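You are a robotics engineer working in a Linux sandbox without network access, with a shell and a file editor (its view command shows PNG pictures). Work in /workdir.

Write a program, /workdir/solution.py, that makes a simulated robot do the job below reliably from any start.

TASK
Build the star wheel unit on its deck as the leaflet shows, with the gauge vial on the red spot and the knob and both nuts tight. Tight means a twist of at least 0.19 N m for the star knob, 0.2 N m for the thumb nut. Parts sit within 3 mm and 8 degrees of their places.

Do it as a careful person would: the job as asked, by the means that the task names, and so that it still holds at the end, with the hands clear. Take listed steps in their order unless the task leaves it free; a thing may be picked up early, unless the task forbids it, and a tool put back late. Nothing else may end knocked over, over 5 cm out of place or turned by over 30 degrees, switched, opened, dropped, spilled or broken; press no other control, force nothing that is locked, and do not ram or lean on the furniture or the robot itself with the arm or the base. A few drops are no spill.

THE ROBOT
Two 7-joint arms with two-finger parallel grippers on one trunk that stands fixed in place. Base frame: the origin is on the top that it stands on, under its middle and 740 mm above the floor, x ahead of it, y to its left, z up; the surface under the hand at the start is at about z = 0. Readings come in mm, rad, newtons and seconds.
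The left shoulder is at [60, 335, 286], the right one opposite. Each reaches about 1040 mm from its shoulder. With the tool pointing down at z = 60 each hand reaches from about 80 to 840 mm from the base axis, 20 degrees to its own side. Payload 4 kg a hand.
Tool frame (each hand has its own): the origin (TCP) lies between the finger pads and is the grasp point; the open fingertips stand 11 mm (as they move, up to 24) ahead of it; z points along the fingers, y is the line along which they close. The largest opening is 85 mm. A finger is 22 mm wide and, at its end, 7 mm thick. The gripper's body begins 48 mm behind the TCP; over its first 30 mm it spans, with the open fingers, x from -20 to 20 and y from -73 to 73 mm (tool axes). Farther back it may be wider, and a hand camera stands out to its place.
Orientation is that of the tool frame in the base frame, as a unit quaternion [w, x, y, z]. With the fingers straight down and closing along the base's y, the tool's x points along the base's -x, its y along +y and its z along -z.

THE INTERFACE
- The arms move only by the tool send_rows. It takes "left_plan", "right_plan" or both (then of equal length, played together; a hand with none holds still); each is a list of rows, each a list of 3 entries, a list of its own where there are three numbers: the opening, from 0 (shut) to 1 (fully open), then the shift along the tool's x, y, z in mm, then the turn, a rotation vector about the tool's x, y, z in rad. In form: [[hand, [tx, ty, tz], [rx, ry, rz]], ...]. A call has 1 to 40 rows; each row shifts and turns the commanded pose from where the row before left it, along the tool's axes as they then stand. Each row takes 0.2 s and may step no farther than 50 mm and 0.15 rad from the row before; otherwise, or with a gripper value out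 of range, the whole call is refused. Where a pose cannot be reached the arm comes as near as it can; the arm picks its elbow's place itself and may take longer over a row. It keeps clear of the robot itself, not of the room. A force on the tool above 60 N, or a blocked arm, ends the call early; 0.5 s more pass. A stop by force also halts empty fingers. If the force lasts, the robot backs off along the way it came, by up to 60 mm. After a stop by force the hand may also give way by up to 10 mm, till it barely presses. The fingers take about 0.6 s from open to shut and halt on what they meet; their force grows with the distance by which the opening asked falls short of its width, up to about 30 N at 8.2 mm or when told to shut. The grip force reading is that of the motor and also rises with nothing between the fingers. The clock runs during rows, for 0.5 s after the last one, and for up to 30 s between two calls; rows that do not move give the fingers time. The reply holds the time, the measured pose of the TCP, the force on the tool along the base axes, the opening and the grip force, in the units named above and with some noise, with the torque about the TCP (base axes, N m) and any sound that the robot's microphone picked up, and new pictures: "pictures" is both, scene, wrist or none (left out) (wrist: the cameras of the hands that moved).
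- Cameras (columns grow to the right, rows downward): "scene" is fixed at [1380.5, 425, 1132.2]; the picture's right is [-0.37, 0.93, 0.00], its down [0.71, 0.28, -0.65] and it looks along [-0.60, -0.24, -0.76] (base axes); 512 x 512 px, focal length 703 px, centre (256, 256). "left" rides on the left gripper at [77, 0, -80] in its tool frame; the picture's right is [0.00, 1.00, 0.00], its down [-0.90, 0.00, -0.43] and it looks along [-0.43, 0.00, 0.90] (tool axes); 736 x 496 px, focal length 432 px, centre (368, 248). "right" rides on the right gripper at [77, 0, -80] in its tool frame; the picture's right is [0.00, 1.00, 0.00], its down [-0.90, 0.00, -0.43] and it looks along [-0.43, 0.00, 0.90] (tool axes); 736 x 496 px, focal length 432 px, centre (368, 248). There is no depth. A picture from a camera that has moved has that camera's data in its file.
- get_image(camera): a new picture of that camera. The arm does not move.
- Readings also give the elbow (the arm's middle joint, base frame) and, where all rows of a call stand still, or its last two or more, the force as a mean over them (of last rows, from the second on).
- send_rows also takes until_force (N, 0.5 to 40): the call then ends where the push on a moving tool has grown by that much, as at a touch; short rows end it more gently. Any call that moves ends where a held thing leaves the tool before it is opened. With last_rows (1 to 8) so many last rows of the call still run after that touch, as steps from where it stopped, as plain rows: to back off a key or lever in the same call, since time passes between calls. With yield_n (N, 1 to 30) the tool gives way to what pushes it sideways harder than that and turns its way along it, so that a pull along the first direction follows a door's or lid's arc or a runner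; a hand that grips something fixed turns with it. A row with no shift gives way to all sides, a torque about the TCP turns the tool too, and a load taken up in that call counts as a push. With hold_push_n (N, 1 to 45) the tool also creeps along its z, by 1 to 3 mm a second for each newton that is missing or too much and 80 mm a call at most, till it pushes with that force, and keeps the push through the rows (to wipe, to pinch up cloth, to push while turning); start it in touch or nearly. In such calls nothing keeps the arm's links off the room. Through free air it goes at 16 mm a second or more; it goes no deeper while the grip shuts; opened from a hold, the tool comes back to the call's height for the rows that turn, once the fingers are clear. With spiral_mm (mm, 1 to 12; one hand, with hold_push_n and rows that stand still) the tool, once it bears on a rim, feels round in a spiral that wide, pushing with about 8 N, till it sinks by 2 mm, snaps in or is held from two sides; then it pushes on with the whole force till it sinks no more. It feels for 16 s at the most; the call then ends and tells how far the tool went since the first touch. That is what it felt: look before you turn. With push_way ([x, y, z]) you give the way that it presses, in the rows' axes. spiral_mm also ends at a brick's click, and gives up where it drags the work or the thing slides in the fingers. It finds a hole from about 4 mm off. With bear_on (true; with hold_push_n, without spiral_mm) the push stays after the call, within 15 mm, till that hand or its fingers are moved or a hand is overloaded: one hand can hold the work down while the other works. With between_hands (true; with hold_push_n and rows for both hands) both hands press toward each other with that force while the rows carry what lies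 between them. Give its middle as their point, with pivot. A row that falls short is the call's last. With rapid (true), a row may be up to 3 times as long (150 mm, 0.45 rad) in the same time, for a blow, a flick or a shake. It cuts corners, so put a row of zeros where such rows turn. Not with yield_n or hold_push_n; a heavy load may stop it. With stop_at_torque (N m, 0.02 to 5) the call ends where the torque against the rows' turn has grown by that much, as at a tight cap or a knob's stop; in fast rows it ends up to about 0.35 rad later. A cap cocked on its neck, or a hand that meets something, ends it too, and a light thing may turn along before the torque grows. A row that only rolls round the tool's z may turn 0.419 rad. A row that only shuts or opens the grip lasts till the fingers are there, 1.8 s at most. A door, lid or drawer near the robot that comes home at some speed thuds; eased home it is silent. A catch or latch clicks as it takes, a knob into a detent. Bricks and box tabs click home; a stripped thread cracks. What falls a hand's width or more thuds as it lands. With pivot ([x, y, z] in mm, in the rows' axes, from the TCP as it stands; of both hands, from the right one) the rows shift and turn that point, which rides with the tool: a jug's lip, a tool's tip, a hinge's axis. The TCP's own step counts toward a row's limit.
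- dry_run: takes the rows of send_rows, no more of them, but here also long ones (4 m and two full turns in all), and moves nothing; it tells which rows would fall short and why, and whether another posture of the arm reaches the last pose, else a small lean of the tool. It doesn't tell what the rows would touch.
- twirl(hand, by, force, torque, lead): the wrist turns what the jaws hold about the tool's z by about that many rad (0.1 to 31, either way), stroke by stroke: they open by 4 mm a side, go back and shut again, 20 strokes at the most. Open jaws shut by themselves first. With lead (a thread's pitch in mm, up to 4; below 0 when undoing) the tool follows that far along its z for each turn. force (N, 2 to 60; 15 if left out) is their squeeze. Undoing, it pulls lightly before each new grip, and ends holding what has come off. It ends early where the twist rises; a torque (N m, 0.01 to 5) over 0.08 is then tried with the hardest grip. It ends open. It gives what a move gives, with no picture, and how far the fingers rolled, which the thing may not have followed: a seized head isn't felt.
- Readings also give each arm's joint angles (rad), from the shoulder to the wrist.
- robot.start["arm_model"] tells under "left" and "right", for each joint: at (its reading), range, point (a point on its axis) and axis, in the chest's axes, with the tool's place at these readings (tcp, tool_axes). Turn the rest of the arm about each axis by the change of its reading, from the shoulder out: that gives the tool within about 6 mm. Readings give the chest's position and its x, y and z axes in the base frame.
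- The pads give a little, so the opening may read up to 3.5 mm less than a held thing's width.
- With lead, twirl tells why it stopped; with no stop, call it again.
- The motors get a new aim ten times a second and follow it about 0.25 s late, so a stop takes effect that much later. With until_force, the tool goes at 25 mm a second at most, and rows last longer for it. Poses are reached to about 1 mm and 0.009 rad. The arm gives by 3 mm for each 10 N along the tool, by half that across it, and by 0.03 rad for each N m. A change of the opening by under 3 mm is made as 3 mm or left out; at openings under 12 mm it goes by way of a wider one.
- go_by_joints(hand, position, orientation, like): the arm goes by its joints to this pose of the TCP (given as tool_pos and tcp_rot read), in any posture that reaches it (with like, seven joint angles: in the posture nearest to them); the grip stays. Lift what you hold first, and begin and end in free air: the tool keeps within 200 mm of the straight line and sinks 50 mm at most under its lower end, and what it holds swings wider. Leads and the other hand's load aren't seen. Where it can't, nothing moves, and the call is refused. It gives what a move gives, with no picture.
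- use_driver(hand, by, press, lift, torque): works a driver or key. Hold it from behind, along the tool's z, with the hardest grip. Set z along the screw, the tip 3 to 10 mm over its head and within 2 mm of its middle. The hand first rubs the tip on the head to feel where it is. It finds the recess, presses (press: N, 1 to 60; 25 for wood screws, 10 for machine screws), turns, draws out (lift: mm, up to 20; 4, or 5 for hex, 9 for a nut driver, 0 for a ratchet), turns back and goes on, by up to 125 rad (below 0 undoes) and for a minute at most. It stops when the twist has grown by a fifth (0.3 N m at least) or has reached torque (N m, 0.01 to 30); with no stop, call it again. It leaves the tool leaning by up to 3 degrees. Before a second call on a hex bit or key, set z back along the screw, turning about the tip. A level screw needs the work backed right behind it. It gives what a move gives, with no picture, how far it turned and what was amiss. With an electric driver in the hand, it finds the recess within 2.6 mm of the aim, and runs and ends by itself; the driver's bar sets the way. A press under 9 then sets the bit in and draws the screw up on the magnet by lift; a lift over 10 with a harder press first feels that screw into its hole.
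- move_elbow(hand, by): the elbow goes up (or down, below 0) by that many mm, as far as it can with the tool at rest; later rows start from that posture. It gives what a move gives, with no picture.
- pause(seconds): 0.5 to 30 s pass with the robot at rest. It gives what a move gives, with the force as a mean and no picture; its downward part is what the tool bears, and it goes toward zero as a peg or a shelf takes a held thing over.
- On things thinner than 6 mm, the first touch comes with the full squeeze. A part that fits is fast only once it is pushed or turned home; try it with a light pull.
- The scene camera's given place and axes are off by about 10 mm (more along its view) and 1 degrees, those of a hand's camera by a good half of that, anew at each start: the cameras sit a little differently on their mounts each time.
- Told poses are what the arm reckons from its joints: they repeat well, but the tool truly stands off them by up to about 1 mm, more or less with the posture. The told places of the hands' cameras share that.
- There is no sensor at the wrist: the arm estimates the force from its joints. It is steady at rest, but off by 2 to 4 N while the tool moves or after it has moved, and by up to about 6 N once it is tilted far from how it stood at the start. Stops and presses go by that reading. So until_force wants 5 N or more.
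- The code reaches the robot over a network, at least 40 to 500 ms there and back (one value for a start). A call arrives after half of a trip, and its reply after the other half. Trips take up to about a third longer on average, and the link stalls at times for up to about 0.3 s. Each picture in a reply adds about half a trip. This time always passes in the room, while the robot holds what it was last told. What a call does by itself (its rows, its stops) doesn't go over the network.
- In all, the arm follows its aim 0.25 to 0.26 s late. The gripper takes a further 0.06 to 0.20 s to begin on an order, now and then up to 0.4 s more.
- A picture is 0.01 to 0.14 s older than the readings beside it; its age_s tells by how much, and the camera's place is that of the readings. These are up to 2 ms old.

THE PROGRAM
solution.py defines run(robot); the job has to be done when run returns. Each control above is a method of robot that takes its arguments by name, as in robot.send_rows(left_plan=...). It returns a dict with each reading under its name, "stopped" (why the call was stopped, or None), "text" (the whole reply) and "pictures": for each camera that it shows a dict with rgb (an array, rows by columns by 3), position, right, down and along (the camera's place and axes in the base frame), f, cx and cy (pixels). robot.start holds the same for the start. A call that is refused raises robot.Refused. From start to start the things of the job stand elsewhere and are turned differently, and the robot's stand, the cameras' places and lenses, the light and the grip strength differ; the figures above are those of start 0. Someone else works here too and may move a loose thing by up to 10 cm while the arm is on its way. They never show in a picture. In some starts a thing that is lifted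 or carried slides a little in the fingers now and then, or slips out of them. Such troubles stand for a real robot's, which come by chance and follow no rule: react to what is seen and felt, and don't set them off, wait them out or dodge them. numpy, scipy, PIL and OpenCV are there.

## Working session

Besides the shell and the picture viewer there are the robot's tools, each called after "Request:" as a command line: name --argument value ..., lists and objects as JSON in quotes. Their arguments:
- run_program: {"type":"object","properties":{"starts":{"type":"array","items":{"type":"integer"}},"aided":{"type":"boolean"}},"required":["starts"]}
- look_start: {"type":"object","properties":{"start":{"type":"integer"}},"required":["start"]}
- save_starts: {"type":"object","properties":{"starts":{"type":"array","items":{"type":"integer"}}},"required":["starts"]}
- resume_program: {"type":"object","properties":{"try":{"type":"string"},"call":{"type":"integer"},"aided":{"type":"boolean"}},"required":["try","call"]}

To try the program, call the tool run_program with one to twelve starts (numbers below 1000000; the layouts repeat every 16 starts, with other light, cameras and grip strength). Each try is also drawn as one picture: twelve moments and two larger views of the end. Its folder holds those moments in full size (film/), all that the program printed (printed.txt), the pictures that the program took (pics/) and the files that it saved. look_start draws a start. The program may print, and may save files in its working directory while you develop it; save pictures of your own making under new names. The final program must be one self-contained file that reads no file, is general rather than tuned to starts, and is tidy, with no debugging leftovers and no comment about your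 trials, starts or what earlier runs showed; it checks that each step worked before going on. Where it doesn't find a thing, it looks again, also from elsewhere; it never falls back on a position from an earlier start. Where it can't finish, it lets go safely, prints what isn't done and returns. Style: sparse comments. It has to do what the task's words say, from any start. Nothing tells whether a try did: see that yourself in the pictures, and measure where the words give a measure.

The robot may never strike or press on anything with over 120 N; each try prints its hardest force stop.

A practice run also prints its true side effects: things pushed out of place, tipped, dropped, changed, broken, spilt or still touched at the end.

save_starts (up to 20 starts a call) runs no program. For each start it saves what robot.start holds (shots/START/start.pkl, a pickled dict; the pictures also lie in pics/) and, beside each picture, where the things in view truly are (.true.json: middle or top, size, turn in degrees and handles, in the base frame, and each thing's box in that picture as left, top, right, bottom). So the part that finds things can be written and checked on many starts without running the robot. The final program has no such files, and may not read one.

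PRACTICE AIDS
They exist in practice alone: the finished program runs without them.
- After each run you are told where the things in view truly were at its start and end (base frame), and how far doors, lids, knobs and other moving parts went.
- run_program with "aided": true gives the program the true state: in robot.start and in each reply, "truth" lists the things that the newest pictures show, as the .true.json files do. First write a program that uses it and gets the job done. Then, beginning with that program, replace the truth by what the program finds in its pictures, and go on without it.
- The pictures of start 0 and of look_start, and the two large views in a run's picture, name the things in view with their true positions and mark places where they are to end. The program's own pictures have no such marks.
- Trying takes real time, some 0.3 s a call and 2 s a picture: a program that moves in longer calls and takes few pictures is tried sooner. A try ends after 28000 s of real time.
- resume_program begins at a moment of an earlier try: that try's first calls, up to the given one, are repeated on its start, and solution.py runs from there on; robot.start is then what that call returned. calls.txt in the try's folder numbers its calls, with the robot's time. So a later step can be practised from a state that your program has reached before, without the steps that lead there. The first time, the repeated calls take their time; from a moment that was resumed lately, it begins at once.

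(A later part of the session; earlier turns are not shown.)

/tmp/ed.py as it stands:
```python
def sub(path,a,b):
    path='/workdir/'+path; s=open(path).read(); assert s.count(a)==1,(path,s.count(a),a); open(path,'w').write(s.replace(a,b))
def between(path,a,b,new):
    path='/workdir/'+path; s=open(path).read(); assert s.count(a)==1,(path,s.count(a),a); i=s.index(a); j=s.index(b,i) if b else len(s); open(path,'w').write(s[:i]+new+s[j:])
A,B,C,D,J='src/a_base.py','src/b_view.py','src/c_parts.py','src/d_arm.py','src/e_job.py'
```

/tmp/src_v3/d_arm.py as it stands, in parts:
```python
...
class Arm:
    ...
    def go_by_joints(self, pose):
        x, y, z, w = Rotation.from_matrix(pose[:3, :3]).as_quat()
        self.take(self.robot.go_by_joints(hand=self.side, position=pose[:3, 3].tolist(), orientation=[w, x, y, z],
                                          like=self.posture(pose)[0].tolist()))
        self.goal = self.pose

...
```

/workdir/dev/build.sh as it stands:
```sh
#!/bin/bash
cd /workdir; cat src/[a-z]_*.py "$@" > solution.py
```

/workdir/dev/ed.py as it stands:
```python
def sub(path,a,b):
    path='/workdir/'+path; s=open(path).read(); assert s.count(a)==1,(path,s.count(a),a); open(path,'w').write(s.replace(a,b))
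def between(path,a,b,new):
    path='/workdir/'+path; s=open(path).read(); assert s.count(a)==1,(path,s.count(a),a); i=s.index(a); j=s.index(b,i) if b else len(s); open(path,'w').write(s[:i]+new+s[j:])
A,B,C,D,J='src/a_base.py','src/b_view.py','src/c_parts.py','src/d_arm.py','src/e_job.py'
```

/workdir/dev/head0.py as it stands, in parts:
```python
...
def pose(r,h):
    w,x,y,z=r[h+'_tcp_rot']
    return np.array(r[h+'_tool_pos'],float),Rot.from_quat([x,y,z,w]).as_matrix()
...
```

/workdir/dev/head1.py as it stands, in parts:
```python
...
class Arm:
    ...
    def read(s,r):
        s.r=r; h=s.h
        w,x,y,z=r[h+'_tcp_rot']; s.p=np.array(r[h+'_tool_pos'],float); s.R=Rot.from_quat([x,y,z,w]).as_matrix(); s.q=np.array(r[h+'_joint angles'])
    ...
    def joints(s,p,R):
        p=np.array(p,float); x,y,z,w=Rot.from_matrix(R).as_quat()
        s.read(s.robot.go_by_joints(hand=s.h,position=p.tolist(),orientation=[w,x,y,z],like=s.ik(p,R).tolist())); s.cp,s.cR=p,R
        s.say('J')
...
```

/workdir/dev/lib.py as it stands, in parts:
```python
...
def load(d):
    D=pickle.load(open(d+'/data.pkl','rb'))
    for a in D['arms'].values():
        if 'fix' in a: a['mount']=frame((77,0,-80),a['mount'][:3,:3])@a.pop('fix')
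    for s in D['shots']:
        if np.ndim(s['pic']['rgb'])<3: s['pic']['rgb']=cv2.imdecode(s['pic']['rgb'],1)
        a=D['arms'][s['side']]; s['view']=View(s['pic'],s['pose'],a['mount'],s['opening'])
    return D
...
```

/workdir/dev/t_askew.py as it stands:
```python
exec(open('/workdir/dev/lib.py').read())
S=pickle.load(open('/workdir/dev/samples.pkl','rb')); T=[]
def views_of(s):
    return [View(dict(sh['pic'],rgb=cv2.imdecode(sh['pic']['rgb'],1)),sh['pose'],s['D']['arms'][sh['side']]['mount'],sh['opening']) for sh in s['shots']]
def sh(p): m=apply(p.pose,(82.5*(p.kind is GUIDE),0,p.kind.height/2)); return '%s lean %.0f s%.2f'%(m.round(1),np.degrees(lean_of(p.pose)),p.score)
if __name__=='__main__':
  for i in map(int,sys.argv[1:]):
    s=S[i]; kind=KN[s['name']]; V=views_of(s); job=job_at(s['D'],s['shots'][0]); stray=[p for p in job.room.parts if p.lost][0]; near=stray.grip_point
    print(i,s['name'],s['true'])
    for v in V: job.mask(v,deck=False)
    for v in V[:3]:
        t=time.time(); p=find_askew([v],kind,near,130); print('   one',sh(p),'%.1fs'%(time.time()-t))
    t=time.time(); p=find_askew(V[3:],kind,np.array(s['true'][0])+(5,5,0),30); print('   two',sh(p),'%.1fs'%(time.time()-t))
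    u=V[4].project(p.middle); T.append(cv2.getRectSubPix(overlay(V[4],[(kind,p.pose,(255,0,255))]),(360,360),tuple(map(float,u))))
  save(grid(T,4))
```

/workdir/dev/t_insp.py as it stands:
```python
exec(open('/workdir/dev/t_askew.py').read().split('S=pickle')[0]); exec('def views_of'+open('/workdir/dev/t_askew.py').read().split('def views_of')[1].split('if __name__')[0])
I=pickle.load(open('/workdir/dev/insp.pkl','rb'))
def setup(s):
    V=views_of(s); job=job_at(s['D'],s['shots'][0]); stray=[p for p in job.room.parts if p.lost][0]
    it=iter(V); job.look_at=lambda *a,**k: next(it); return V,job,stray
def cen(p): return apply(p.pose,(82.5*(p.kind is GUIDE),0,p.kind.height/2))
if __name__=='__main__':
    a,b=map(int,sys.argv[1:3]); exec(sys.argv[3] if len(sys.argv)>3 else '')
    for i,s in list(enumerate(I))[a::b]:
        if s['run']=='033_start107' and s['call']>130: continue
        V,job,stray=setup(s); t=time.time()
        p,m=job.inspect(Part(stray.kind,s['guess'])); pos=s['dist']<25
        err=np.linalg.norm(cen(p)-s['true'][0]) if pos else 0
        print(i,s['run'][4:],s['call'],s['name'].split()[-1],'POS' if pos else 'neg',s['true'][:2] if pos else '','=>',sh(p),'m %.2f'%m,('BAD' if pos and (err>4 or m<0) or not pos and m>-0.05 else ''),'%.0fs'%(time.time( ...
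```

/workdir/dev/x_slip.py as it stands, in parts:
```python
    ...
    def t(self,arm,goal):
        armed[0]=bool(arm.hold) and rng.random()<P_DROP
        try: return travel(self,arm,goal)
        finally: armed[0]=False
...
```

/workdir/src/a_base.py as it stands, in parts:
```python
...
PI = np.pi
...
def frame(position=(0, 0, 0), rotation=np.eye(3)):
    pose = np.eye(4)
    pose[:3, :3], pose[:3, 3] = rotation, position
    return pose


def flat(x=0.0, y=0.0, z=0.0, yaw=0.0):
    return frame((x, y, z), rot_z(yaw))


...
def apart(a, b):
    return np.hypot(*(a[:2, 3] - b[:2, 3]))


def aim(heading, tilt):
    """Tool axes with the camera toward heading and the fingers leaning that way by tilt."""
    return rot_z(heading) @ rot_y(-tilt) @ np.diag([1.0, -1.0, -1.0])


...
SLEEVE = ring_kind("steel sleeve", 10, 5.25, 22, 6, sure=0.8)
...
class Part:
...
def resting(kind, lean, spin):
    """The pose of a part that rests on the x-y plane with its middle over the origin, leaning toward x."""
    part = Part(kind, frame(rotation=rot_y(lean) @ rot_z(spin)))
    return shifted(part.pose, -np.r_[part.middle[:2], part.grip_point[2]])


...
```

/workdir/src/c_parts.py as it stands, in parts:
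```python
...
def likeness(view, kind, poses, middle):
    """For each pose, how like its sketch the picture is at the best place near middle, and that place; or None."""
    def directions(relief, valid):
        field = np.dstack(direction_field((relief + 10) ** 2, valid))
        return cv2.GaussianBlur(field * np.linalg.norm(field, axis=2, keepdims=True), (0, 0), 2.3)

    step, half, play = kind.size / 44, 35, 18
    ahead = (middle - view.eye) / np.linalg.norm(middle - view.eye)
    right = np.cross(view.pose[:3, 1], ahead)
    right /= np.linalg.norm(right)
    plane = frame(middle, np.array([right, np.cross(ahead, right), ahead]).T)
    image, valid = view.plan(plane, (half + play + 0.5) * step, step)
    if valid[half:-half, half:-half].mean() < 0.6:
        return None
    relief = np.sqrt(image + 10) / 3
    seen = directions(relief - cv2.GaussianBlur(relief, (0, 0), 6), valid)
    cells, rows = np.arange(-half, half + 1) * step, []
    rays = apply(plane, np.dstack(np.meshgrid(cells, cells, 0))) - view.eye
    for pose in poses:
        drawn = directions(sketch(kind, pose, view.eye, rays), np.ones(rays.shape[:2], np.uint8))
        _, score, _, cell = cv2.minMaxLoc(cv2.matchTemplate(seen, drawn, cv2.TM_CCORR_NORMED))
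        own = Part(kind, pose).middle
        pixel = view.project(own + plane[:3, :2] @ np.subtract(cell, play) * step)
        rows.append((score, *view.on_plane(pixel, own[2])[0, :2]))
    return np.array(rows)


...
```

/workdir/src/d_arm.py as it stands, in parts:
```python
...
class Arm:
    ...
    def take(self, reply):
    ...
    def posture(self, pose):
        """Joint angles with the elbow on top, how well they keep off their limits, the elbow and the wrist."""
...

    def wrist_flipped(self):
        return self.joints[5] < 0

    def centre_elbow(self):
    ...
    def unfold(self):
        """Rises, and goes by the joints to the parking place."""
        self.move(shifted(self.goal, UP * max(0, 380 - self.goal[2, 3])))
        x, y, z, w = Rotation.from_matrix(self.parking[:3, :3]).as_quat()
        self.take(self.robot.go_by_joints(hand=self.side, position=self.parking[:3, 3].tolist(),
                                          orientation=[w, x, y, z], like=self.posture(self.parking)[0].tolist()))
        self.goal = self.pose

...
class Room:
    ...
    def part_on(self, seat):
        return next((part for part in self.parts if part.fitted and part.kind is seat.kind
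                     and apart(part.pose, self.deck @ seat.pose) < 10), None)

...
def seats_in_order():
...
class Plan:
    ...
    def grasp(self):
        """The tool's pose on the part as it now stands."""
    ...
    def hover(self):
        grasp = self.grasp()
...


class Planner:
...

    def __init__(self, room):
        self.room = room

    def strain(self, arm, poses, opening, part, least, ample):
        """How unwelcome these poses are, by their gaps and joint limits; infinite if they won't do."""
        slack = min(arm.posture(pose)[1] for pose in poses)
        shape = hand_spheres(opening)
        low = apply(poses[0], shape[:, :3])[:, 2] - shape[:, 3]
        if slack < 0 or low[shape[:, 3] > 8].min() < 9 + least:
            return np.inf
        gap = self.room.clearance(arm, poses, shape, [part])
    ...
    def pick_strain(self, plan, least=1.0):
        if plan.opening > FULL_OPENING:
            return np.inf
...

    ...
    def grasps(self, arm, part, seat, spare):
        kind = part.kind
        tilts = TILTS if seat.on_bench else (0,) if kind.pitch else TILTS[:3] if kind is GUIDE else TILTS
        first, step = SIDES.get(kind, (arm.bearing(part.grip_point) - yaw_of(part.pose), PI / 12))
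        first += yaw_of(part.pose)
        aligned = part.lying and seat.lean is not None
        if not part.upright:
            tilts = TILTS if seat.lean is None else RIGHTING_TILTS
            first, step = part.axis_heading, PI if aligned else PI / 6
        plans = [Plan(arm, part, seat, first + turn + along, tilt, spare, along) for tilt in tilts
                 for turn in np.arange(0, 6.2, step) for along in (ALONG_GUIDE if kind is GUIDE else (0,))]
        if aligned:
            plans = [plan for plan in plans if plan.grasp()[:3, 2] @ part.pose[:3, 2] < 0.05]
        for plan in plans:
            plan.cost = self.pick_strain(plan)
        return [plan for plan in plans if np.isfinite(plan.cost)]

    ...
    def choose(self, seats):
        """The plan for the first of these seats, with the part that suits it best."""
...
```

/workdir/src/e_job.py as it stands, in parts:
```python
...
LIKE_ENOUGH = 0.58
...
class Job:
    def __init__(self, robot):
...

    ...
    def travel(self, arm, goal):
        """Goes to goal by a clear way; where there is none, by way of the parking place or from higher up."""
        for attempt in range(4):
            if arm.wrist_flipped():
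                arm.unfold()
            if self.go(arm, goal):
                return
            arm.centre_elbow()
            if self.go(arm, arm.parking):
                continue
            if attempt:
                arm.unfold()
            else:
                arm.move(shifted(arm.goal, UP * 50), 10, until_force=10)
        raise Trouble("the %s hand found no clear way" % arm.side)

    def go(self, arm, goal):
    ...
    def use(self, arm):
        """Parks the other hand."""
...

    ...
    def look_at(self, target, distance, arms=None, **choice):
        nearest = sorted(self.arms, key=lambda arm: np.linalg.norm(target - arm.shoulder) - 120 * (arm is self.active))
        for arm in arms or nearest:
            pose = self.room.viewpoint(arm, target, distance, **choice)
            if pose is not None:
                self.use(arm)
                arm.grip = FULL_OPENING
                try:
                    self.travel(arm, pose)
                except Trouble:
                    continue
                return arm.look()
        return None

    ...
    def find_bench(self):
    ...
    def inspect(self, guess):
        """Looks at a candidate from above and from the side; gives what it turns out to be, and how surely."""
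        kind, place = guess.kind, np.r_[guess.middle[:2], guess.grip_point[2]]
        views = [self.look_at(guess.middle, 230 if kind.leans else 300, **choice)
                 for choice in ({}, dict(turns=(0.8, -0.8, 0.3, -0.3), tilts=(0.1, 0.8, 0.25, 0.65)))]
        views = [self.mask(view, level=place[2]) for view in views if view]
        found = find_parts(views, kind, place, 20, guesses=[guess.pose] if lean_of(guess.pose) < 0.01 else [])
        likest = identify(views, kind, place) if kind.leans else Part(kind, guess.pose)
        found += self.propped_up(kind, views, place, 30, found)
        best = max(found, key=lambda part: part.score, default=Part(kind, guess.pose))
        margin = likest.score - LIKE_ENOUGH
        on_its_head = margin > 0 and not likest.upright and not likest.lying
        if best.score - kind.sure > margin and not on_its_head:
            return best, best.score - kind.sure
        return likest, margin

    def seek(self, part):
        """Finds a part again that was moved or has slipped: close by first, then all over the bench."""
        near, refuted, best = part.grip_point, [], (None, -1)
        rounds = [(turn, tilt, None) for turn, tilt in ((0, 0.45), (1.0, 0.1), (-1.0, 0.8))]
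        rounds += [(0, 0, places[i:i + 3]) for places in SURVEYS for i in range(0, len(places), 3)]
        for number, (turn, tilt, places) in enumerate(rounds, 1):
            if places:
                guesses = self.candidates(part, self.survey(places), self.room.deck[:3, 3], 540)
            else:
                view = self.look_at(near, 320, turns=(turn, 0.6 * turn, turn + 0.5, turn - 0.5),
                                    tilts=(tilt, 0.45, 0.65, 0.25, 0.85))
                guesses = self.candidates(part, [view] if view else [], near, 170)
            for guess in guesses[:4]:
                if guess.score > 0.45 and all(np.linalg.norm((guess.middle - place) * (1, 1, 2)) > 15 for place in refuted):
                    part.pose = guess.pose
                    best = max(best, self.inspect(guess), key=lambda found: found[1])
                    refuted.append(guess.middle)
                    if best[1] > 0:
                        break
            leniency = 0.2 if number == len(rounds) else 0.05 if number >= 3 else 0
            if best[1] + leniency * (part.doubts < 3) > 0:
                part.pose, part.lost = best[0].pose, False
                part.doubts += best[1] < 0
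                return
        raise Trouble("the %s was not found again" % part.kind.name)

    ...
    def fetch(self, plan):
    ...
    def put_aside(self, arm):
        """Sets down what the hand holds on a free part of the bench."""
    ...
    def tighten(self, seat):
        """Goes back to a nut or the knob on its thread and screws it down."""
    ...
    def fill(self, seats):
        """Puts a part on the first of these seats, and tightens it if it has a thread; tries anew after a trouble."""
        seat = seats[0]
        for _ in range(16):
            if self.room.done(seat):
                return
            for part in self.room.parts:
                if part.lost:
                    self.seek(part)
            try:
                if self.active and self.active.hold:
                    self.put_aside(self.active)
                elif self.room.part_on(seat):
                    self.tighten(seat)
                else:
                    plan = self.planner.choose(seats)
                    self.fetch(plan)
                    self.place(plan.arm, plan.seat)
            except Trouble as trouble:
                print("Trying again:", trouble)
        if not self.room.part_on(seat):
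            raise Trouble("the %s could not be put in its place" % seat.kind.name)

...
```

View /tmp/m.png

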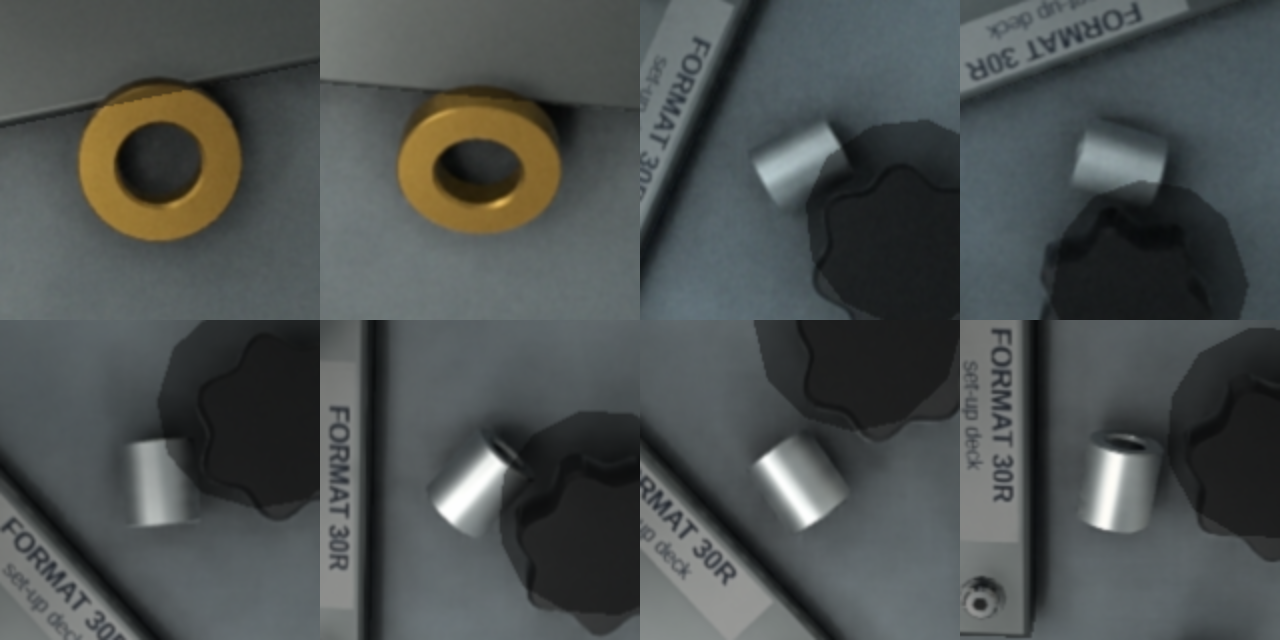

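```bash
cd /workdir; python3 - <<'E'
exec(open('dev/ed.py').read())
sub(C,"""        _, score, _, cell = cv2.minMaxLoc(cv2.matchTemplate(seen, drawn, cv2.TM_CCORR_NORMED))
""","""        weight = (drawn ** 2).sum(2)
        shown = cv2.matchTemplate(clear, weight / weight.sum(), cv2.TM_CCORR)
        scores = cv2.matchTemplate(seen, drawn, cv2.TM_CCORR_NORMED) / np.sqrt(np.maximum(shown, 0.7))
        _, score, _, cell = cv2.minMaxLoc(scores)
""")
sub(C,"""    cells, rows = np.arange(-half, half + 1) * step, []
""","""    cells, rows, clear = np.arange(-half, half + 1) * step, [], valid.astype(np.float32)
""")
between(J,"        best = max(found, key=lambda part: part.score, default=Part(kind, guess.pose))","    def seek",
"""        best = max(found, key=lambda part: part.score, default=Part(kind, guess.pose))
        margin, fit_margin = likest.score - LIKE_ENOUGH, best.score - kind.sure
        if likest.upright and fit_margin > -0.1:
            return best, max(margin, fit_margin)
        on_its_head = margin > 0 and not likest.lying
        return (likest, margin) if on_its_head or margin > fit_margin else (best, fit_margin)

""")
E
(OMP_NUM_THREADS=1 python3 dev/t_insp.py 0 2 > /tmp/i0a.txt & OMP_NUM_THREADS=1 python3 dev/t_insp.py 1 2 > /tmp/i0b.txt; wait); sort -n /tmp/i0a.txt /tmp/i0b.txt > /tmp/i1.txt; cat /tmp/i1.txt | sed 's/ [0-9]*s$//;s/  */ /g' | awk '/POS/' | cut -c1-130; echo; grep neg /tmp/i1.txt | sed 's/.* m //' | cut -d' ' -f1 | sort -n | tail -12 | xargs
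```

```text
0 start66 108 knob POS ([935.0, 52.0, 14.0], 180) => [936.2 51.9 14.7] lean 180 s0.65 m 0.07 
1 start66 142 knob POS ([401.0, 184.0, 23.0], 90) => [403.1 184.1 23.7] lean 90 s0.75 m 0.17 
2 start66 187 knob POS ([561.0, 221.0, 14.0], 0) => [561.4 221.9 14.7] lean 0 s0.84 m 0.20 
3 start66 215 nut POS ([758.0, 30.0, 13.0], 180) => [758.9 30.3 13.7] lean 180 s0.91 m 0.33 
4 start66 251 nut POS ([409.0, 177.0, 12.0], 90) => [410.9 176.6 13. ] lean 90 s0.79 m 0.21 
5 start66 284 nut POS ([801.0, 21.0, 13.0], 0) => [802.3 21.4 13.7] lean 0 s0.88 m 0.27 
6 start66 372 sleeve POS ([763.0, -111.0, 11.0], 0) => [ 763.7 -110.3 11.6] lean 0 s0.95 m 0.30 
7 start68 155 knob POS ([703.0, -42.0, 14.0], 180) => [703.8 -42.7 14.6] lean 180 s0.71 m 0.13 
8 start68 193 knob POS ([351.0, 60.0, 23.0], 90) => [351.9 58.3 23.6] lean 90 s0.68 m 0.10 
9 start68 235 knob POS ([302.0, -77.0, 23.0], 90) => [301. -77.7 23.6] lean 90 s0.68 m 0.10 
10 start68 277 knob POS ([351.0, 19.0, 14.0], 0) => [351.3 19.3 14.6] lean 0 s0.78 m 0.14 
11 start68 364 vial POS ([320.0, -124.0, 15.0], 90) => [ 320.8 -123.6 15.6] lean 90 s0.91 m 0.33 
12 start68 402 vial POS ([590.0, 183.0, 15.0], 90) => [590.9 183.1 15.6] lean 90 s0.79 m 0.21 
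13 start68 444 vial POS ([310.0, -98.0, 39.0], 0) => [309.3 -98.7 39. ] lean 0 s0.82 m 0.37 
14 start72 114 nut POS ([515.0, -224.0, 13.0], 90) => [ 516.5 -223.3 12.6] lean 90 s0.77 m 0.19 
15 start72 151 nut POS ([368.0, -191.0, 13.0], 0) => [ 368.3 -191.4 13.3] lean 0 s0.91 m 0.25 
16 start72 283 sleeve POS ([488.0, -287.0, 11.0], 0) => [ 488.1 -286.5 11.2] lean 0 s0.94 m 0.30 
17 start77 99 spacer POS ([825.0, -95.0, 7.0], 0) => [825. -95.3 7.3] lean 0 s0.61 m 0.24 
18 start77 126 sleeve POS ([778.0, -54.0, 11.0], 0) => [778.2 -54.1 11.3] lean 0 s0.89 m 0.29 
19 start77 152 vial POS ([632.0, 214.0, 15.0], 90) => [631.4 214.3 15.4] lean 90 s0.82 m 0.24 
20 start77 185 vial POS ([523.0, -126.0, 15.0], 90) => [ 525.6 -127.3 15.4] lean 90 s0.79 m 0.21 
21 start77 214 vial POS ([601.0, 220.0, 39.0], 0) => [601.3 219.8 38.8] lean 0 s0.84 m 0.32 
22 start102 307 guide POS ([203.0, -107.0, 6.0], 0) => [ 203.9 -106.8 5.7] lean 0 s0.94 m 0.24 
23 start102 342 guide POS ([204.0, -107.0, 6.0], 0) => [ 204.5 -106.4 5.8] lean 0 s0.96 m 0.26 
24 start104 101 collar POS ([352.0, 49.0, 75.0], 24) => [352.6 48.7 75.1] lean 23 s0.76 m 0.06 
25 start104 240 sleeve POS ([215.0, -178.0, 23.0], 0) => [ 215.1 -177.7 23.3] lean 0 s0.74 m 0.25 
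26 start104 544 vial POS ([132.0, 330.0, 15.0], 90) => [134.5 329.8 15.3] lean 90 s0.81 m 0.23 
27 start104 577 vial POS ([160.0, 373.0, 15.0], 90) => [162.9 373.6 15.3] lean 90 s0.81 m 0.23 
28 start104 610 vial POS ([391.0, 213.0, 18.0], 84) => [392.5 212.9 15.3] lean 90 s0.81 m 0.23 
29 start104 646 vial POS ([313.0, 290.0, 15.0], 90) => [313.2 289.7 15.3] lean 90 s0.91 m 0.33 
30 start104 679 vial POS ([311.0, 271.0, 39.0], 0) => [310.7 270.7 38.8] lean 0 s0.85 m 0.35 
31 start105 100 collar POS ([450.0, 31.0, 5.0], 0) => [450.1 30.2 5. ] lean 0 s0.91 m 0.30 
32 start105 150 wheel POS ([627.0, 61.0, 50.0], 25) => [628.1 60.2 51.5] lean 25 s0.77 m 0.07 
33 start105 229 wheel POS ([842.0, -13.0, 11.0], 0) => [842.6 -13.9 11.3] lean 0 s0.93 m 0.23 
34 start105 256 wheel POS ([772.0, -14.0, 18.0], 6) => [772.1 -15.7 19.1] lean 6 s0.85 m 0.15 
35 start105 566 vial POS ([929.0, -33.0, 15.0], 90) => [928.3 -35.6 15. ] lean 90 s0.90 m 0.32 
36 start105 620 vial POS ([920.0, -42.0, 39.0], 0) => [919.6 -41.4 38.5] lean 0 s0.86 m 0.33 
37 start105 651 vial POS ([830.0, -29.0, 15.0], 90) => [829.4 -32.3 15. ] lean 90 s0.91 m 0.33 
38 start105 682 vial POS ([825.0, 9.0, 15.0], 90) => [828.6 7.1 15. ] lean 90 s0.90 m 0.32 BAD
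39 start105 720 vial POS ([640.0, 242.0, 15.0], 90) => [642. 239.5 15. ] lean 90 s0.88 m 0.30 
40 start105 750 vial POS ([645.0, 220.0, 39.0], 0) => [644.8 218.2 38.5] lean 0 s0.85 m 0.33 
41 start106 287 guide POS ([295.0, -232.0, 6.0], 0) => [ 294.6 -231.8 6.5] lean 0 s0.92 m 0.22 
42 start106 333 guide POS ([333.0, -219.0, 6.0], 0) => [ 332.7 -219. 6.4] lean 0 s0.94 m 0.24 
43 start106 483 nut POS ([426.0, 65.0, 13.0], 0) => [426.2 64.3 13.4] lean 0 s0.93 m 0.25 
76 start106 932 nut POS ([549.0, 44.0, 25.0], 1) => [549.4 43.6 25.5] lean 0 s0.82 m 0.25 
77 start107 108 collar POS ([458.0, -6.0, 11.0], 19) => [458.3 -5.8 12.7] lean 19 s0.82 m 0.29 
78 start107 116 collar POS ([458.0, -6.0, 11.0], 19) => [457.9 -5.9 11.1] lean 18 s0.84 m 0.27 
79 start107 124 collar POS ([458.0, -6.0, 11.0], 19) => [458. -5.9 11.1] lean 18 s0.83 m 0.28 
92 start108 255 sleeve POS ([646.0, -142.0, 10.0], 90) => [ 644.9 -144.9 10.5] lean 90 s0.76 m 0.18 
93 start108 283 sleeve POS ([544.0, -115.0, 10.0], 90) => [ 543.1 -115.6 10.5] lean 90 s0.56 m -0.02 BAD
101 start108 435 sleeve POS ([544.0, -115.0, 10.0], 90) => [ 542.1 -117.3 10.5] lean 90 s0.60 m 0.02 
103 start108 470 sleeve POS ([523.0, -109.0, 10.0], 90) => [ 522.2 -110.4 10.5] lean 90 s0.73 m 0.15 
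104 start108 501 sleeve POS ([380.0, -58.0, 10.0], 90) => [381. -59.6 10.5] lean 90 s0.76 m 0.18 
105 start108 528 sleeve POS ([377.0, -65.0, 11.0], 180) => [376.2 -64.8 11.4] lean 0 s0.95 m 0.29 
110 start108 617 sleeve POS ([377.0, 8.0, 10.0], 90) => [375.9 5. 10.5] lean 90 s0.71 m 0.13 
111 start111 306 nut POS ([337.0, -229.0, 13.0], 180) => [ 337. -229.4 12.9] lean 180 s0.89 m 0.31 
112 start111 334 nut POS ([346.0, -221.0, 13.0], 90) => [ 346.7 -220. 12.2] lean 90 s0.73 m 0.15 
113 start111 361 nut POS ([433.0, -263.0, 13.0], 90) => [ 433.6 -263.7 12.2] lean 90 s0.69 m 0.11 
114 start111 396 nut POS ([390.0, -190.0, 13.0], 0) => [ 389.9 -189.6 13. ] lean 0 s0.93 m 0.24 
115 start111 485 nut POS ([487.0, -208.0, 13.0], 180) => [ 487.5 -207.1 12.9] lean 180 s0.90 m 0.32 
116 start111 517 nut POS ([405.0, -147.0, 13.0], 90) => [ 405.4 -147.3 12.2] lean 90 s0.76 m 0.18 
117 start111 559 nut POS ([411.0, -151.0, 13.0], 0) => [ 410.9 -150.6 12.9] lean 0 s0.93 m 0.24 

-0.14 -0.14 -0.14 -0.14 -0.13 -0.13 -0.12 -0.11 -0.10 -0.09 -0.09 -0.07
```

```bash
cd /workdir; python3 - <<'E'
exec(open('dev/ed.py').read())
sub(J,"on_its_head = margin > 0 and not likest.lying","on_its_head = margin > 0 and not likest.upright and not likest.lying")
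sub(J,"leniency = 0.2 if number == len(rounds)","leniency = 0.1 if number == len(rounds)")
sub(D,"""    def wrist_flipped(self):
        return self.joints[5] < 0
""","""    def flipped(self):
        \"\"\"Whether the shoulder or the wrist has gone over into its mirrored posture.\"\"\"
        return self.joints[1] < -0.1 or self.joints[5] < 0
""")
sub(J,"if arm.wrist_flipped():","if arm.flipped():")
sub(D,"""    def __init__(self, room):
        self.room = room

    def strain""","""    def __init__(self, room):
        self.room = room
        self.tried = []

    def repeats(self, grasp):
        \"\"\"How often about this grasp has been tried.\"\"\"
        return sum(apart(grasp, other) < 12 and np.linalg.norm(grasp[:3, :3] - other[:3, :3]) < 0.6
                   for other in self.tried)

    def strain""")
sub(D,"""            plan.cost = self.pick_strain(plan)
""","""            plan.cost = self.pick_strain(plan) + 2 * self.repeats(plan.grasp())
""")
sub(J,"""        self.use(arm)
        arm.grip = plan.opening
        self.travel(arm, plan.hover())
""","""        self.planner.tried.append(plan.grasp())
        self.use(arm)
        arm.grip = plan.opening
        self.travel(arm, plan.hover())
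""")
sub(J,"""            try:
                if self.active and self.active.hold:
                    self.put_aside(self.active)
                elif self.room.part_on(seat):
                    self.tighten(seat)
                else:
                    plan = self.planner.choose(seats)
                    self.fetch(plan)
""","""            holding = self.active and self.active.hold
            plan = None if holding or self.room.part_on(seat) else self.planner.choose(seats)
            try:
                if holding:
                    self.put_aside(self.active)
                elif plan is None:
                    self.tighten(seat)
                else:
                    self.fetch(plan)
""")
E
awk 'length>120 {print FILENAME": "FNR}' src/*.py; grep -n "refuted" src/e_job.py
```

```text
src/e_job.py: 233
222:        near, refuted, best = part.grip_point, [], (None, -1)
233:                if guess.score > 0.45 and all(np.linalg.norm((guess.middle - place) * (1, 1, 2)) > 15 for place in refuted):
236:                    refuted.append(guess.middle)
```

```bash
cd /workdir; python3 - <<'E'
exec(open('dev/ed.py').read())
sub(J,"""                if guess.score > 0.45 and all(np.linalg.norm((guess.middle - place) * (1, 1, 2)) > 15 for place in refuted):
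""","""                new = all(np.linalg.norm((guess.middle - place) * (1, 1, 2)) > 15 for place in refuted)
                if new and guess.score > 0.45:
""")
sub(D,"""        self.take(self.robot.go_by_joints(hand=self.side, position=self.parking[:3, 3].tolist(),
                                          orientation=[w, x, y, z], like=self.posture(self.parking)[0].tolist()))
""","""        with suppress(self.robot.Refused):
            self.take(self.robot.go_by_joints(hand=self.side, position=self.parking[:3, 3].tolist(),
                                              orientation=[w, x, y, z], like=self.posture(self.parking)[0].tolist()))
""")
E
awk 'length>120 {print FILENAME": "FNR}' src/*.py
cat > dev/x_res.py <<'E'
RESUME=('033_start108',617)
def DEV_RUN(job):
    for p in job.room.parts:
        if p.lost: p.pose=flat(375.8,5,0.5)@resting(SLEEVE,PI/2,0); p.lost=False
    seats=seats_in_order()[4]
    job.fill(seats[:]); job.fill(seats[1:])
E
dev/build.sh dev/x_log.py dev/x_res.py; sed -n 610,620p runs/033_start108/calls.txt | cut -c1-150; grep -n "seat" runs/033_start108/log.txt | tail -3 | cut -c1-200
```

```text
610 1236.8 s send_rows
611 1237.8 s send_rows
612 1240.0 s move_elbow
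613 1241.1 s move_elbow
614 1242.3 s move_elbow
615 1243.7 s send_rows
616 1245.1 s send_rows
617 1246.2 s send_rows
618 1250.2 s send_rows
619 1252.5 s send_rows
620 1254.2 s send_rows
40: 460.8 #226    lower left seat[74.81 72.24  0.  ] [527.1   74.62  12.02] ->  open 20.1 grip 35 f [-1.4  2.5  6.8] change [-0.01  0.02 -0.  ] [ 0.06 -0.   -0.  ] at [527.59  74.05  23.48] TRUE [528.
86:1014.3 #489      check_hold left seat[-60. 220. -12.] [368.5  -61.27  10.02] ->  open 22.1 grip 36 f [ 0.8  2.  -1.3] change [0. 0. 0.] [0. 0. 0.] at [379.6  -60.26  34.9 ] TRUE [381.0, -59.0, 34.0
88:1019.1 #492    lower left seat[-60. 220. -12.] [368.5  -61.27  10.02] ->  open 22.1 grip 35 f [0.5 3.  2.2] change [0. 0. 0.] [0. 0. 0.] at [379.37 -60.12  10.6 ] TRUE [381.0, -59.0, 10.0] yaw 130.
```

```bash
cd /workdir; cat > dev/x_flip.py <<'E'
def DEV_RUN(job):
    job.find_bench()
    for arm in job.arms:
        job.use(arm)
        for target in ((600,100*arm.sign,150),(420,60*arm.sign,150)):
            job.travel(arm,arm.parking)
            x,y,z,w=Rotation.from_matrix(arm.parking[:3,:3]).as_quat()
            arm.take(job.robot.go_by_joints(hand=arm.side,position=arm.parking[:3,3].tolist(),orientation=[w,x,y,z],like=[2.68,-0.17,2.65,1.28,0.08,1.41,0])); arm.goal=arm.pose
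            print(arm.side,'flipped',arm.joints,arm.flipped())
            ok=job.go(arm,frame(target,aim(0,0.1))); print(ok,arm.pose[:3,3],arm.joints,arm.flipped())
            job.travel(arm,frame(np.add(target,(0,0,20)),aim(0,0.1))); print('after',arm.pose[:3,3],arm.joints,arm.flipped())
E
dev/build.sh dev/x_log.py dev/x_flip.py
```

```text
(no output)
```

Request:
run_program --starts '[108]' --aided true

```text
start 108: the program ran to its end; ended at 174 s after 60 calls; force stops 0; side effects: none; picture: runs/034_start108/film.png
truly, at the start (base frame, mm): bronze collar middle [276.0, 106.0, 5.0], turned -137.0 degrees; white star wheel middle [1000.0, 145.0, 11.0], turned 141.0 degrees; black spacer middle [433.0, 13.0, 7.0], turned 46.0 degrees; blue star wheel middle [826.0, -76.0, 11.0], turned -116.0 degrees; curved guide middle [244.0, -155.0, 6.0], turned -26.0 degrees; red gauge vial middle [874.0, 55.0, 39.0], turned 17.0 degrees; clamp disc middle [175.0, 184.0, 5.0], turned -162.0 degrees; steel sleeve middle [209.0, -48.0, 11.0], turned 39.0 degrees; steel sleeve middle [627.0, -140.0, 11.0], turned -11.0 degrees; star knob middle [542.0, -146.0, 14.0], turned 62.0 degrees; thumb nut middle [413.0, 76.0, 13.0], turned 26.0 degrees; thumb nut middle [459.0, -132.0, 13.0], turned -120.0 degrees; leaflet middle [661.0, -295.0, 133.0], turned -180.0 degrees
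truly, at the end (base frame, mm): bronze collar middle [276.0, 106.0, 5.0], turned -137.0 degrees; white star wheel middle [1000.0, 145.0, 11.0], turned 141.0 degrees; black spacer middle [433.0, 13.0, 7.0], turned 46.0 degrees; blue star wheel middle [826.0, -76.0, 11.0], turned -116.0 degrees; curved guide middle [244.0, -155.0, 6.0], turned -26.0 degrees; red gauge vial middle [874.0, 55.0, 39.0], turned 17.0 degrees; clamp disc middle [175.0, 184.0, 5.0], turned -162.0 degrees; steel sleeve middle [209.0, -48.0, 11.0], turned 39.0 degrees; steel sleeve middle [627.0, -140.0, 11.0], turned -11.0 degrees; star knob middle [542.0, -146.0, 14.0], turned 62.0 degrees; thumb nut middle [413.0, 76.0, 13.0], turned 26.0 degrees; thumb nut middle [459.0, -132.0, 13.0], turned -120.0 degrees; leaflet middle [661.0, -295.0, 133.0], turned -180.0 degrees
left flipped [ 2.56 -0.18  2.48  1.29  0.13  1.41 -0.06] True
True [598.3 100.3 149.5] [ 3.06 -0.91  2.19  1.35  0.82  1.2  -0.94] True
after [599.2  99.8 169.7] [ 0.4   0.7  -0.04  1.29  0.07  1.06 -0.46] False
left flipped [ 2.56 -0.18  2.48  1.29  0.13  1.41 -0.06] True
True [419.4  58.2 152.1] [ 3.06 -0.75  1.97  1.84  0.89  1.09 -1.44] True
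after [420.7  59.9 169.5] [ 0.56  0.44 -0.16  1.78  0.18  0.85 -0.83] False
right flipped [-0.3   0.18 -0.38  1.26  0.09  1.42 -0.07] False
True [ 599.1 -100.1  149.7] [ 0.24  0.76 -0.35  1.31  0.33  1.04 -0.64] False
after [599.3 -99.7 169.8] [ 0.33  0.71 -0.18  1.29  0.18  1.06 -0.54] False
right flipped [ 2.55 -0.18  2.47  1.29  0.13  1.41 -0.06] True
True [418.7 -60.4 149.9] [ 3.06 -0.76  1.97  1.85  0.9   1.09 -1.45] True
after [419.2 -59.7 169.4] [ 3.06 -0.69  1.99  1.82  0.82  1.09 -1.37] True
time 174.2 calls 60 real 111
```

```bash
cd /workdir; rm -rf /tmp/src_v5; cp -r src /tmp/src_v5; dev/build.sh dev/x_log.py
```

```text
(no output)
```

Request:
run_program --starts '[120,121,122,123,124,125]' --aided true

```text
start 120: the program ran to its end; ended at 1488 s after 532 calls; force stops 0; side effects: none; picture: runs/035_start120/film.png
truly, at the start (base frame, mm): bronze collar middle [489.0, -21.0, 5.0], turned 163.0 degrees; white star wheel middle [215.0, 317.0, 11.0], turned 121.0 degrees; black spacer middle [370.0, -334.0, 7.0], turned -146.0 degrees; blue star wheel middle [412.0, 277.0, 11.0], turned 93.0 degrees; curved guide middle [236.0, -259.0, 6.0], turned 88.0 degrees; red gauge vial middle [404.0, 466.0, 39.0], turned 75.0 degrees; clamp disc middle [446.0, -138.0, 5.0], turned 4.0 degrees; steel sleeve middle [224.0, -120.0, 11.0], turned -179.0 degrees; steel sleeve middle [307.0, -139.0, 11.0], turned 16.0 degrees; star knob middle [450.0, -270.0, 14.0], turned -117.0 degrees; thumb nut middle [366.0, -188.0, 13.0], turned 116.0 degrees; thumb nut middle [572.0, -282.0, 13.0], turned -104.0 degrees; leaflet middle [639.0, 50.0, 133.0], turned -90.0 degrees
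truly, at the end (base frame, mm): white star wheel middle [350.0, 50.0, 33.0], turned 0.0 degrees; blue star wheel middle [350.0, 50.0, 69.0], turned 91.0 degrees; curved guide middle [268.0, 50.0, 40.0], turned -90.0 degrees; red gauge vial middle [287.0, 49.0, 51.0], turned 8.0 degrees; clamp disc middle [350.0, 49.0, 85.0], turned 9.0 degrees; steel sleeve middle [275.0, -22.0, 23.0], turned 146.0 degrees; steel sleeve middle [276.0, 122.0, 23.0], turned 34.0 degrees; star knob middle [350.0, 50.0, 105.0], turned -74.0 degrees; thumb nut middle [275.0, -22.0, 59.0], turned 93.0 degrees; thumb nut middle [275.0, 122.0, 59.0], turned -70.0 degrees
time 1487.6 calls 532 real 1703

start 121: the program ran to its end; ended at 1632 s after 599 calls; force stops 0; side effects: none; picture: runs/035_start121/film.png
truly, at the start (base frame, mm): bronze collar middle [274.0, 125.0, 5.0], turned 132.0 degrees; white star wheel middle [706.0, 248.0, 11.0], turned -76.0 degrees; black spacer middle [373.0, 68.0, 7.0], turned -178.0 degrees; blue star wheel middle [842.0, -11.0, 11.0], turned 159.0 degrees; curved guide middle [311.0, -121.0, 6.0], turned 168.0 degrees; red gauge vial middle [979.0, -28.0, 39.0], turned -107.0 degrees; clamp disc middle [358.0, -19.0, 5.0], turned -109.0 degrees; steel sleeve middle [599.0, 216.0, 11.0], turned 12.0 degrees; steel sleeve middle [416.0, 16.0, 11.0], turned 131.0 degrees; star knob middle [268.0, 221.0, 14.0], turned 71.0 degrees; thumb nut middle [276.0, -218.0, 13.0], turned -157.0 degrees; thumb nut middle [522.0, -137.0, 13.0], turned -180.0 degrees; leaflet middle [621.0, -295.0, 133.0], turned -180.0 degrees
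truly, at the end (base frame, mm): white star wheel middle [600.0, 0.0, 33.0], turned -89.0 degrees; blue star wheel middle [600.0, 0.0, 69.0], turned 91.0 degrees; curved guide middle [600.0, 82.0, 40.0], turned 180.0 degrees; red gauge vial middle [599.0, 63.0, 51.0], turned -25.0 degrees; clamp disc middle [601.0, 0.0, 85.0], turned -89.0 degrees; steel sleeve middle [528.0, 75.0, 23.0], turned -6.0 degrees; star knob middle [600.0, 0.0, 105.0], turned 45.0 degrees; thumb nut middle [528.0, 75.0, 59.0], turned -148.0 degrees; thumb nut middle [672.0, 75.0, 59.0], turned -175.0 degrees; leaflet middle [621.0, -295.0, 133.0], turned -180.0 degrees
Trying again: the blue star wheel is not where it was
time 1632.3 calls 599 real 1874

start 122: the program ran to its end; ended at 1715 s after 623 calls; force stops 0; side effects: none; picture: runs/035_start122/film.png
truly, at the start (base frame, mm): bronze collar middle [430.0, -126.0, 5.0], turned 144.0 degrees; white star wheel middle [748.0, 280.0, 11.0], turned 44.0 degrees; black spacer middle [325.0, 124.0, 7.0], turned -174.0 degrees; blue star wheel middle [853.0, -75.0, 11.0], turned -7.0 degrees; curved guide middle [291.0, -231.0, 6.0], turned 101.0 degrees; red gauge vial middle [792.0, 140.0, 39.0], turned -56.0 degrees; clamp disc middle [314.0, -44.0, 5.0], turned -26.0 degrees; steel sleeve middle [244.0, 128.0, 11.0], turned -140.0 degrees; steel sleeve middle [470.0, 281.0, 11.0], turned 27.0 degrees; star knob middle [176.0, 164.0, 14.0], turned -69.0 degrees; thumb nut middle [446.0, 142.0, 13.0], turned 128.0 degrees; thumb nut middle [386.0, 72.0, 13.0], turned 168.0 degrees; leaflet middle [600.0, -289.0, 133.0], turned -180.0 degrees
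truly, at the end (base frame, mm): white star wheel middle [600.0, 0.0, 33.0], turned 0.0 degrees; blue star wheel middle [600.0, 0.0, 69.0], turned -90.0 degrees; curved guide middle [600.0, 82.0, 40.0], turned 180.0 degrees; red gauge vial middle [600.0, 63.0, 51.0], turned -71.0 degrees; clamp disc middle [600.0, 0.0, 85.0], turned 0.0 degrees; steel sleeve middle [528.0, 75.0, 23.0], turned 138.0 degrees; steel sleeve middle [673.0, 75.0, 23.0], turned 49.0 degrees; star knob middle [600.0, 0.0, 105.0], turned -57.0 degrees; thumb nut middle [672.0, 75.0, 59.0], turned 101.0 degrees; thumb nut middle [528.0, 75.0, 59.0], turned 152.0 degrees; leaflet middle [600.0, -289.0, 133.0], turned -180.0 degrees
time 1714.9 calls 623 real 1989

start 123: the program ran to its end; ended at 1509 s after 582 calls; force stops 0; side effects: none; picture: runs/035_start123/film.png
truly, at the start (base frame, mm): bronze collar middle [385.0, -1.0, 5.0], turned -92.0 degrees; white star wheel middle [887.0, 180.0, 11.0], turned -44.0 degrees; black spacer middle [528.0, -143.0, 7.0], turned -82.0 degrees; blue star wheel middle [830.0, -85.0, 11.0], turned -57.0 degrees; curved guide middle [224.0, -201.0, 6.0], turned 6.0 degrees; red gauge vial middle [910.0, 40.0, 39.0], turned 45.0 degrees; clamp disc middle [194.0, -4.0, 5.0], turned 140.0 degrees; steel sleeve middle [750.0, 172.0, 11.0], turned -101.0 degrees; steel sleeve middle [231.0, 90.0, 11.0], turned 153.0 degrees; star knob middle [410.0, 145.0, 14.0], turned 161.0 degrees; thumb nut middle [317.0, -85.0, 13.0], turned -78.0 degrees; thumb nut middle [529.0, 173.0, 13.0], turned -124.0 degrees; leaflet middle [587.0, -294.0, 133.0], turned -179.0 degrees
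truly, at the end (base frame, mm): white star wheel middle [600.0, 0.0, 33.0], turned 0.0 degrees; blue star wheel middle [600.0, 0.0, 69.0], turned 0.0 degrees; curved guide middle [600.0, 82.0, 40.0], turned 180.0 degrees; red gauge vial middle [600.0, 63.0, 51.0], turned -26.0 degrees; clamp disc middle [600.0, 0.0, 85.0], turned 179.0 degrees; star knob middle [600.0, 0.0, 105.0], turned 165.0 degrees; thumb nut middle [528.0, 75.0, 59.0], turned -74.0 degrees; thumb nut middle [672.0, 75.0, 59.0], turned -133.0 degrees; leaflet middle [587.0, -294.0, 133.0], turned -179.0 degrees
time 1508.7 calls 582 real 1739

start 124: the program ran to its end; ended at 1542 s after 581 calls; force stops 0; side effects: none; picture: runs/035_start124/film.png
truly, at the start (base frame, mm): bronze collar middle [276.0, 106.0, 5.0], turned -137.0 degrees; white star wheel middle [1000.0, 145.0, 11.0], turned 141.0 degrees; black spacer middle [433.0, 13.0, 7.0], turned 46.0 degrees; blue star wheel middle [826.0, -76.0, 11.0], turned -116.0 degrees; curved guide middle [244.0, -155.0, 6.0], turned -26.0 degrees; red gauge vial middle [874.0, 55.0, 39.0], turned 17.0 degrees; clamp disc middle [175.0, 184.0, 5.0], turned -162.0 degrees; steel sleeve middle [209.0, -48.0, 11.0], turned 39.0 degrees; steel sleeve middle [627.0, -140.0, 11.0], turned -11.0 degrees; star knob middle [542.0, -146.0, 14.0], turned 62.0 degrees; thumb nut middle [413.0, 76.0, 13.0], turned 26.0 degrees; thumb nut middle [459.0, -132.0, 13.0], turned -120.0 degrees; leaflet middle [661.0, -295.0, 133.0], turned -180.0 degrees
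truly, at the end (base frame, mm): white star wheel middle [600.0, 0.0, 33.0], turned 180.0 degrees; blue star wheel middle [600.0, 0.0, 69.0], turned -90.0 degrees; curved guide middle [600.0, 82.0, 40.0], turned 180.0 degrees; red gauge vial middle [600.0, 64.0, 51.0], turned -38.0 degrees; clamp disc middle [600.0, 0.0, 85.0], turned 61.0 degrees; star knob middle [600.0, 0.0, 105.0], turned 87.0 degrees; thumb nut middle [528.0, 75.0, 59.0], turned 12.0 degrees; thumb nut middle [672.0, 75.0, 59.0], turned -127.0 degrees; leaflet middle [661.0, -295.0, 133.0], turned -180.0 degrees
time 1541.8 calls 581 real 1826

start 125: the program ran to its end; ended at 1754 s after 610 calls; force stops 0; side effects: none; picture: runs/035_start125/film.png
truly, at the start (base frame, mm): bronze collar middle [374.0, 38.0, 5.0], turned -163.0 degrees; white star wheel middle [757.0, 222.0, 11.0], turned 149.0 degrees; black spacer middle [521.0, 278.0, 7.0], turned -163.0 degrees; blue star wheel middle [854.0, 49.0, 11.0], turned -1.0 degrees; curved guide middle [241.0, -138.0, 6.0], turned 159.0 degrees; red gauge vial middle [879.0, -62.0, 39.0], turned 118.0 degrees; clamp disc middle [209.0, 76.0, 5.0], turned -69.0 degrees; steel sleeve middle [404.0, -50.0, 11.0], turned -12.0 degrees; steel sleeve middle [564.0, 176.0, 11.0], turned -18.0 degrees; star knob middle [298.0, 160.0, 14.0], turned -34.0 degrees; thumb nut middle [713.0, -154.0, 13.0], turned -164.0 degrees; thumb nut middle [582.0, -159.0, 13.0], turned 67.0 degrees; leaflet middle [640.0, -314.0, 133.0], turned -179.0 degrees
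truly, at the end (base frame, mm): white star wheel middle [600.0, 0.0, 33.0], turned 91.0 degrees; blue star wheel middle [600.0, 0.0, 69.0], turned -89.0 degrees; curved guide middle [600.0, 82.0, 40.0], turned 180.0 degrees; red gauge vial middle [598.0, 64.0, 51.0], turned 53.0 degrees; clamp disc middle [601.0, 0.0, 85.0], turned -109.0 degrees; star knob middle [600.0, 0.0, 105.0], turned -16.0 degrees; thumb nut middle [528.0, 75.0, 59.0], turned 148.0 degrees; thumb nut middle [672.0, 75.0, 59.0], turned 56.0 degrees; leaflet middle [640.0, -314.0, 133.0], turned -179.0 degrees
Trying again: the thumb nut is not where it was
time 1754.2 calls 610 real 2007
```

```bash
cd /workdir; cat > dev/t_vial.py <<'E'
import pickle,glob,sys,numpy as np,gc
for f in sys.argv[1:]:
    D=pickle.load(open(f+'/data.pkl','rb')); last=None; print(f)
    for s in D['shots']:
        T={t['name']:t for t in s['truth'] or []}
        v=T.get('red gauge vial')
        if v and 45<v['centre'][2]<56:
            row=(tuple(v['centre']),v['tilt'],[T[n]['yaw'] if n in T else None for n in('white star wheel','blue star wheel')])
            if row!=last: print('  ',s['call'],s['tag'][-30:],*row)
            last=row
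    del D; gc.collect()
E
python3 dev/t_vial.py runs/035_start12*; grep -h "STOP\|SOUND" runs/035_start12*/log.txt | sed 's/^ *[0-9.]* #[0-9]* *//' | cut -c1-110 | sed 's/[0-9]\+/N/g' | sort | uniq -c | sort -rn | head -20
```

```text
runs/035_start120
   439 place/confirm (287.0, 49.0, 51.0) 0 [0.0, 91.0]
runs/035_start121
   495 place/confirm (599.0, 63.0, 51.0) 0 [-89.0, 91.0]
runs/035_start122
   501 place/confirm (600.0, 63.0, 51.0) 0 [0.0, -90.0]
runs/035_start123
   483 place/confirm (600.0, 63.0, 51.0) 0 [0.0, 0.0]
runs/035_start124
   479 place/confirm (600.0, 64.0, 51.0) 0 [180.0, -90.0]
runs/035_start125
   514 place/confirm (598.0, 64.0, 51.0) 0 [91.0, -89.0]
     17 STOP send_rows stopped in row N (left hand): the force on the tool changed by as much as was asked; the comman
      5 STOP send_rows stopped in row N (right hand): the force on the tool changed by as much as was asked; the comma
      2 STOP send_rows stopped in row N (right hand): the force on the tool changed by as much as was asked; the comm
      2 STOP send_rows stopped in row N (left hand): it sank and bears again, or is held from two sides; the commanded
      1 STOP send_rows stopped in row N (left hand): the force on the tool changed by as much as was asked; the comma
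```

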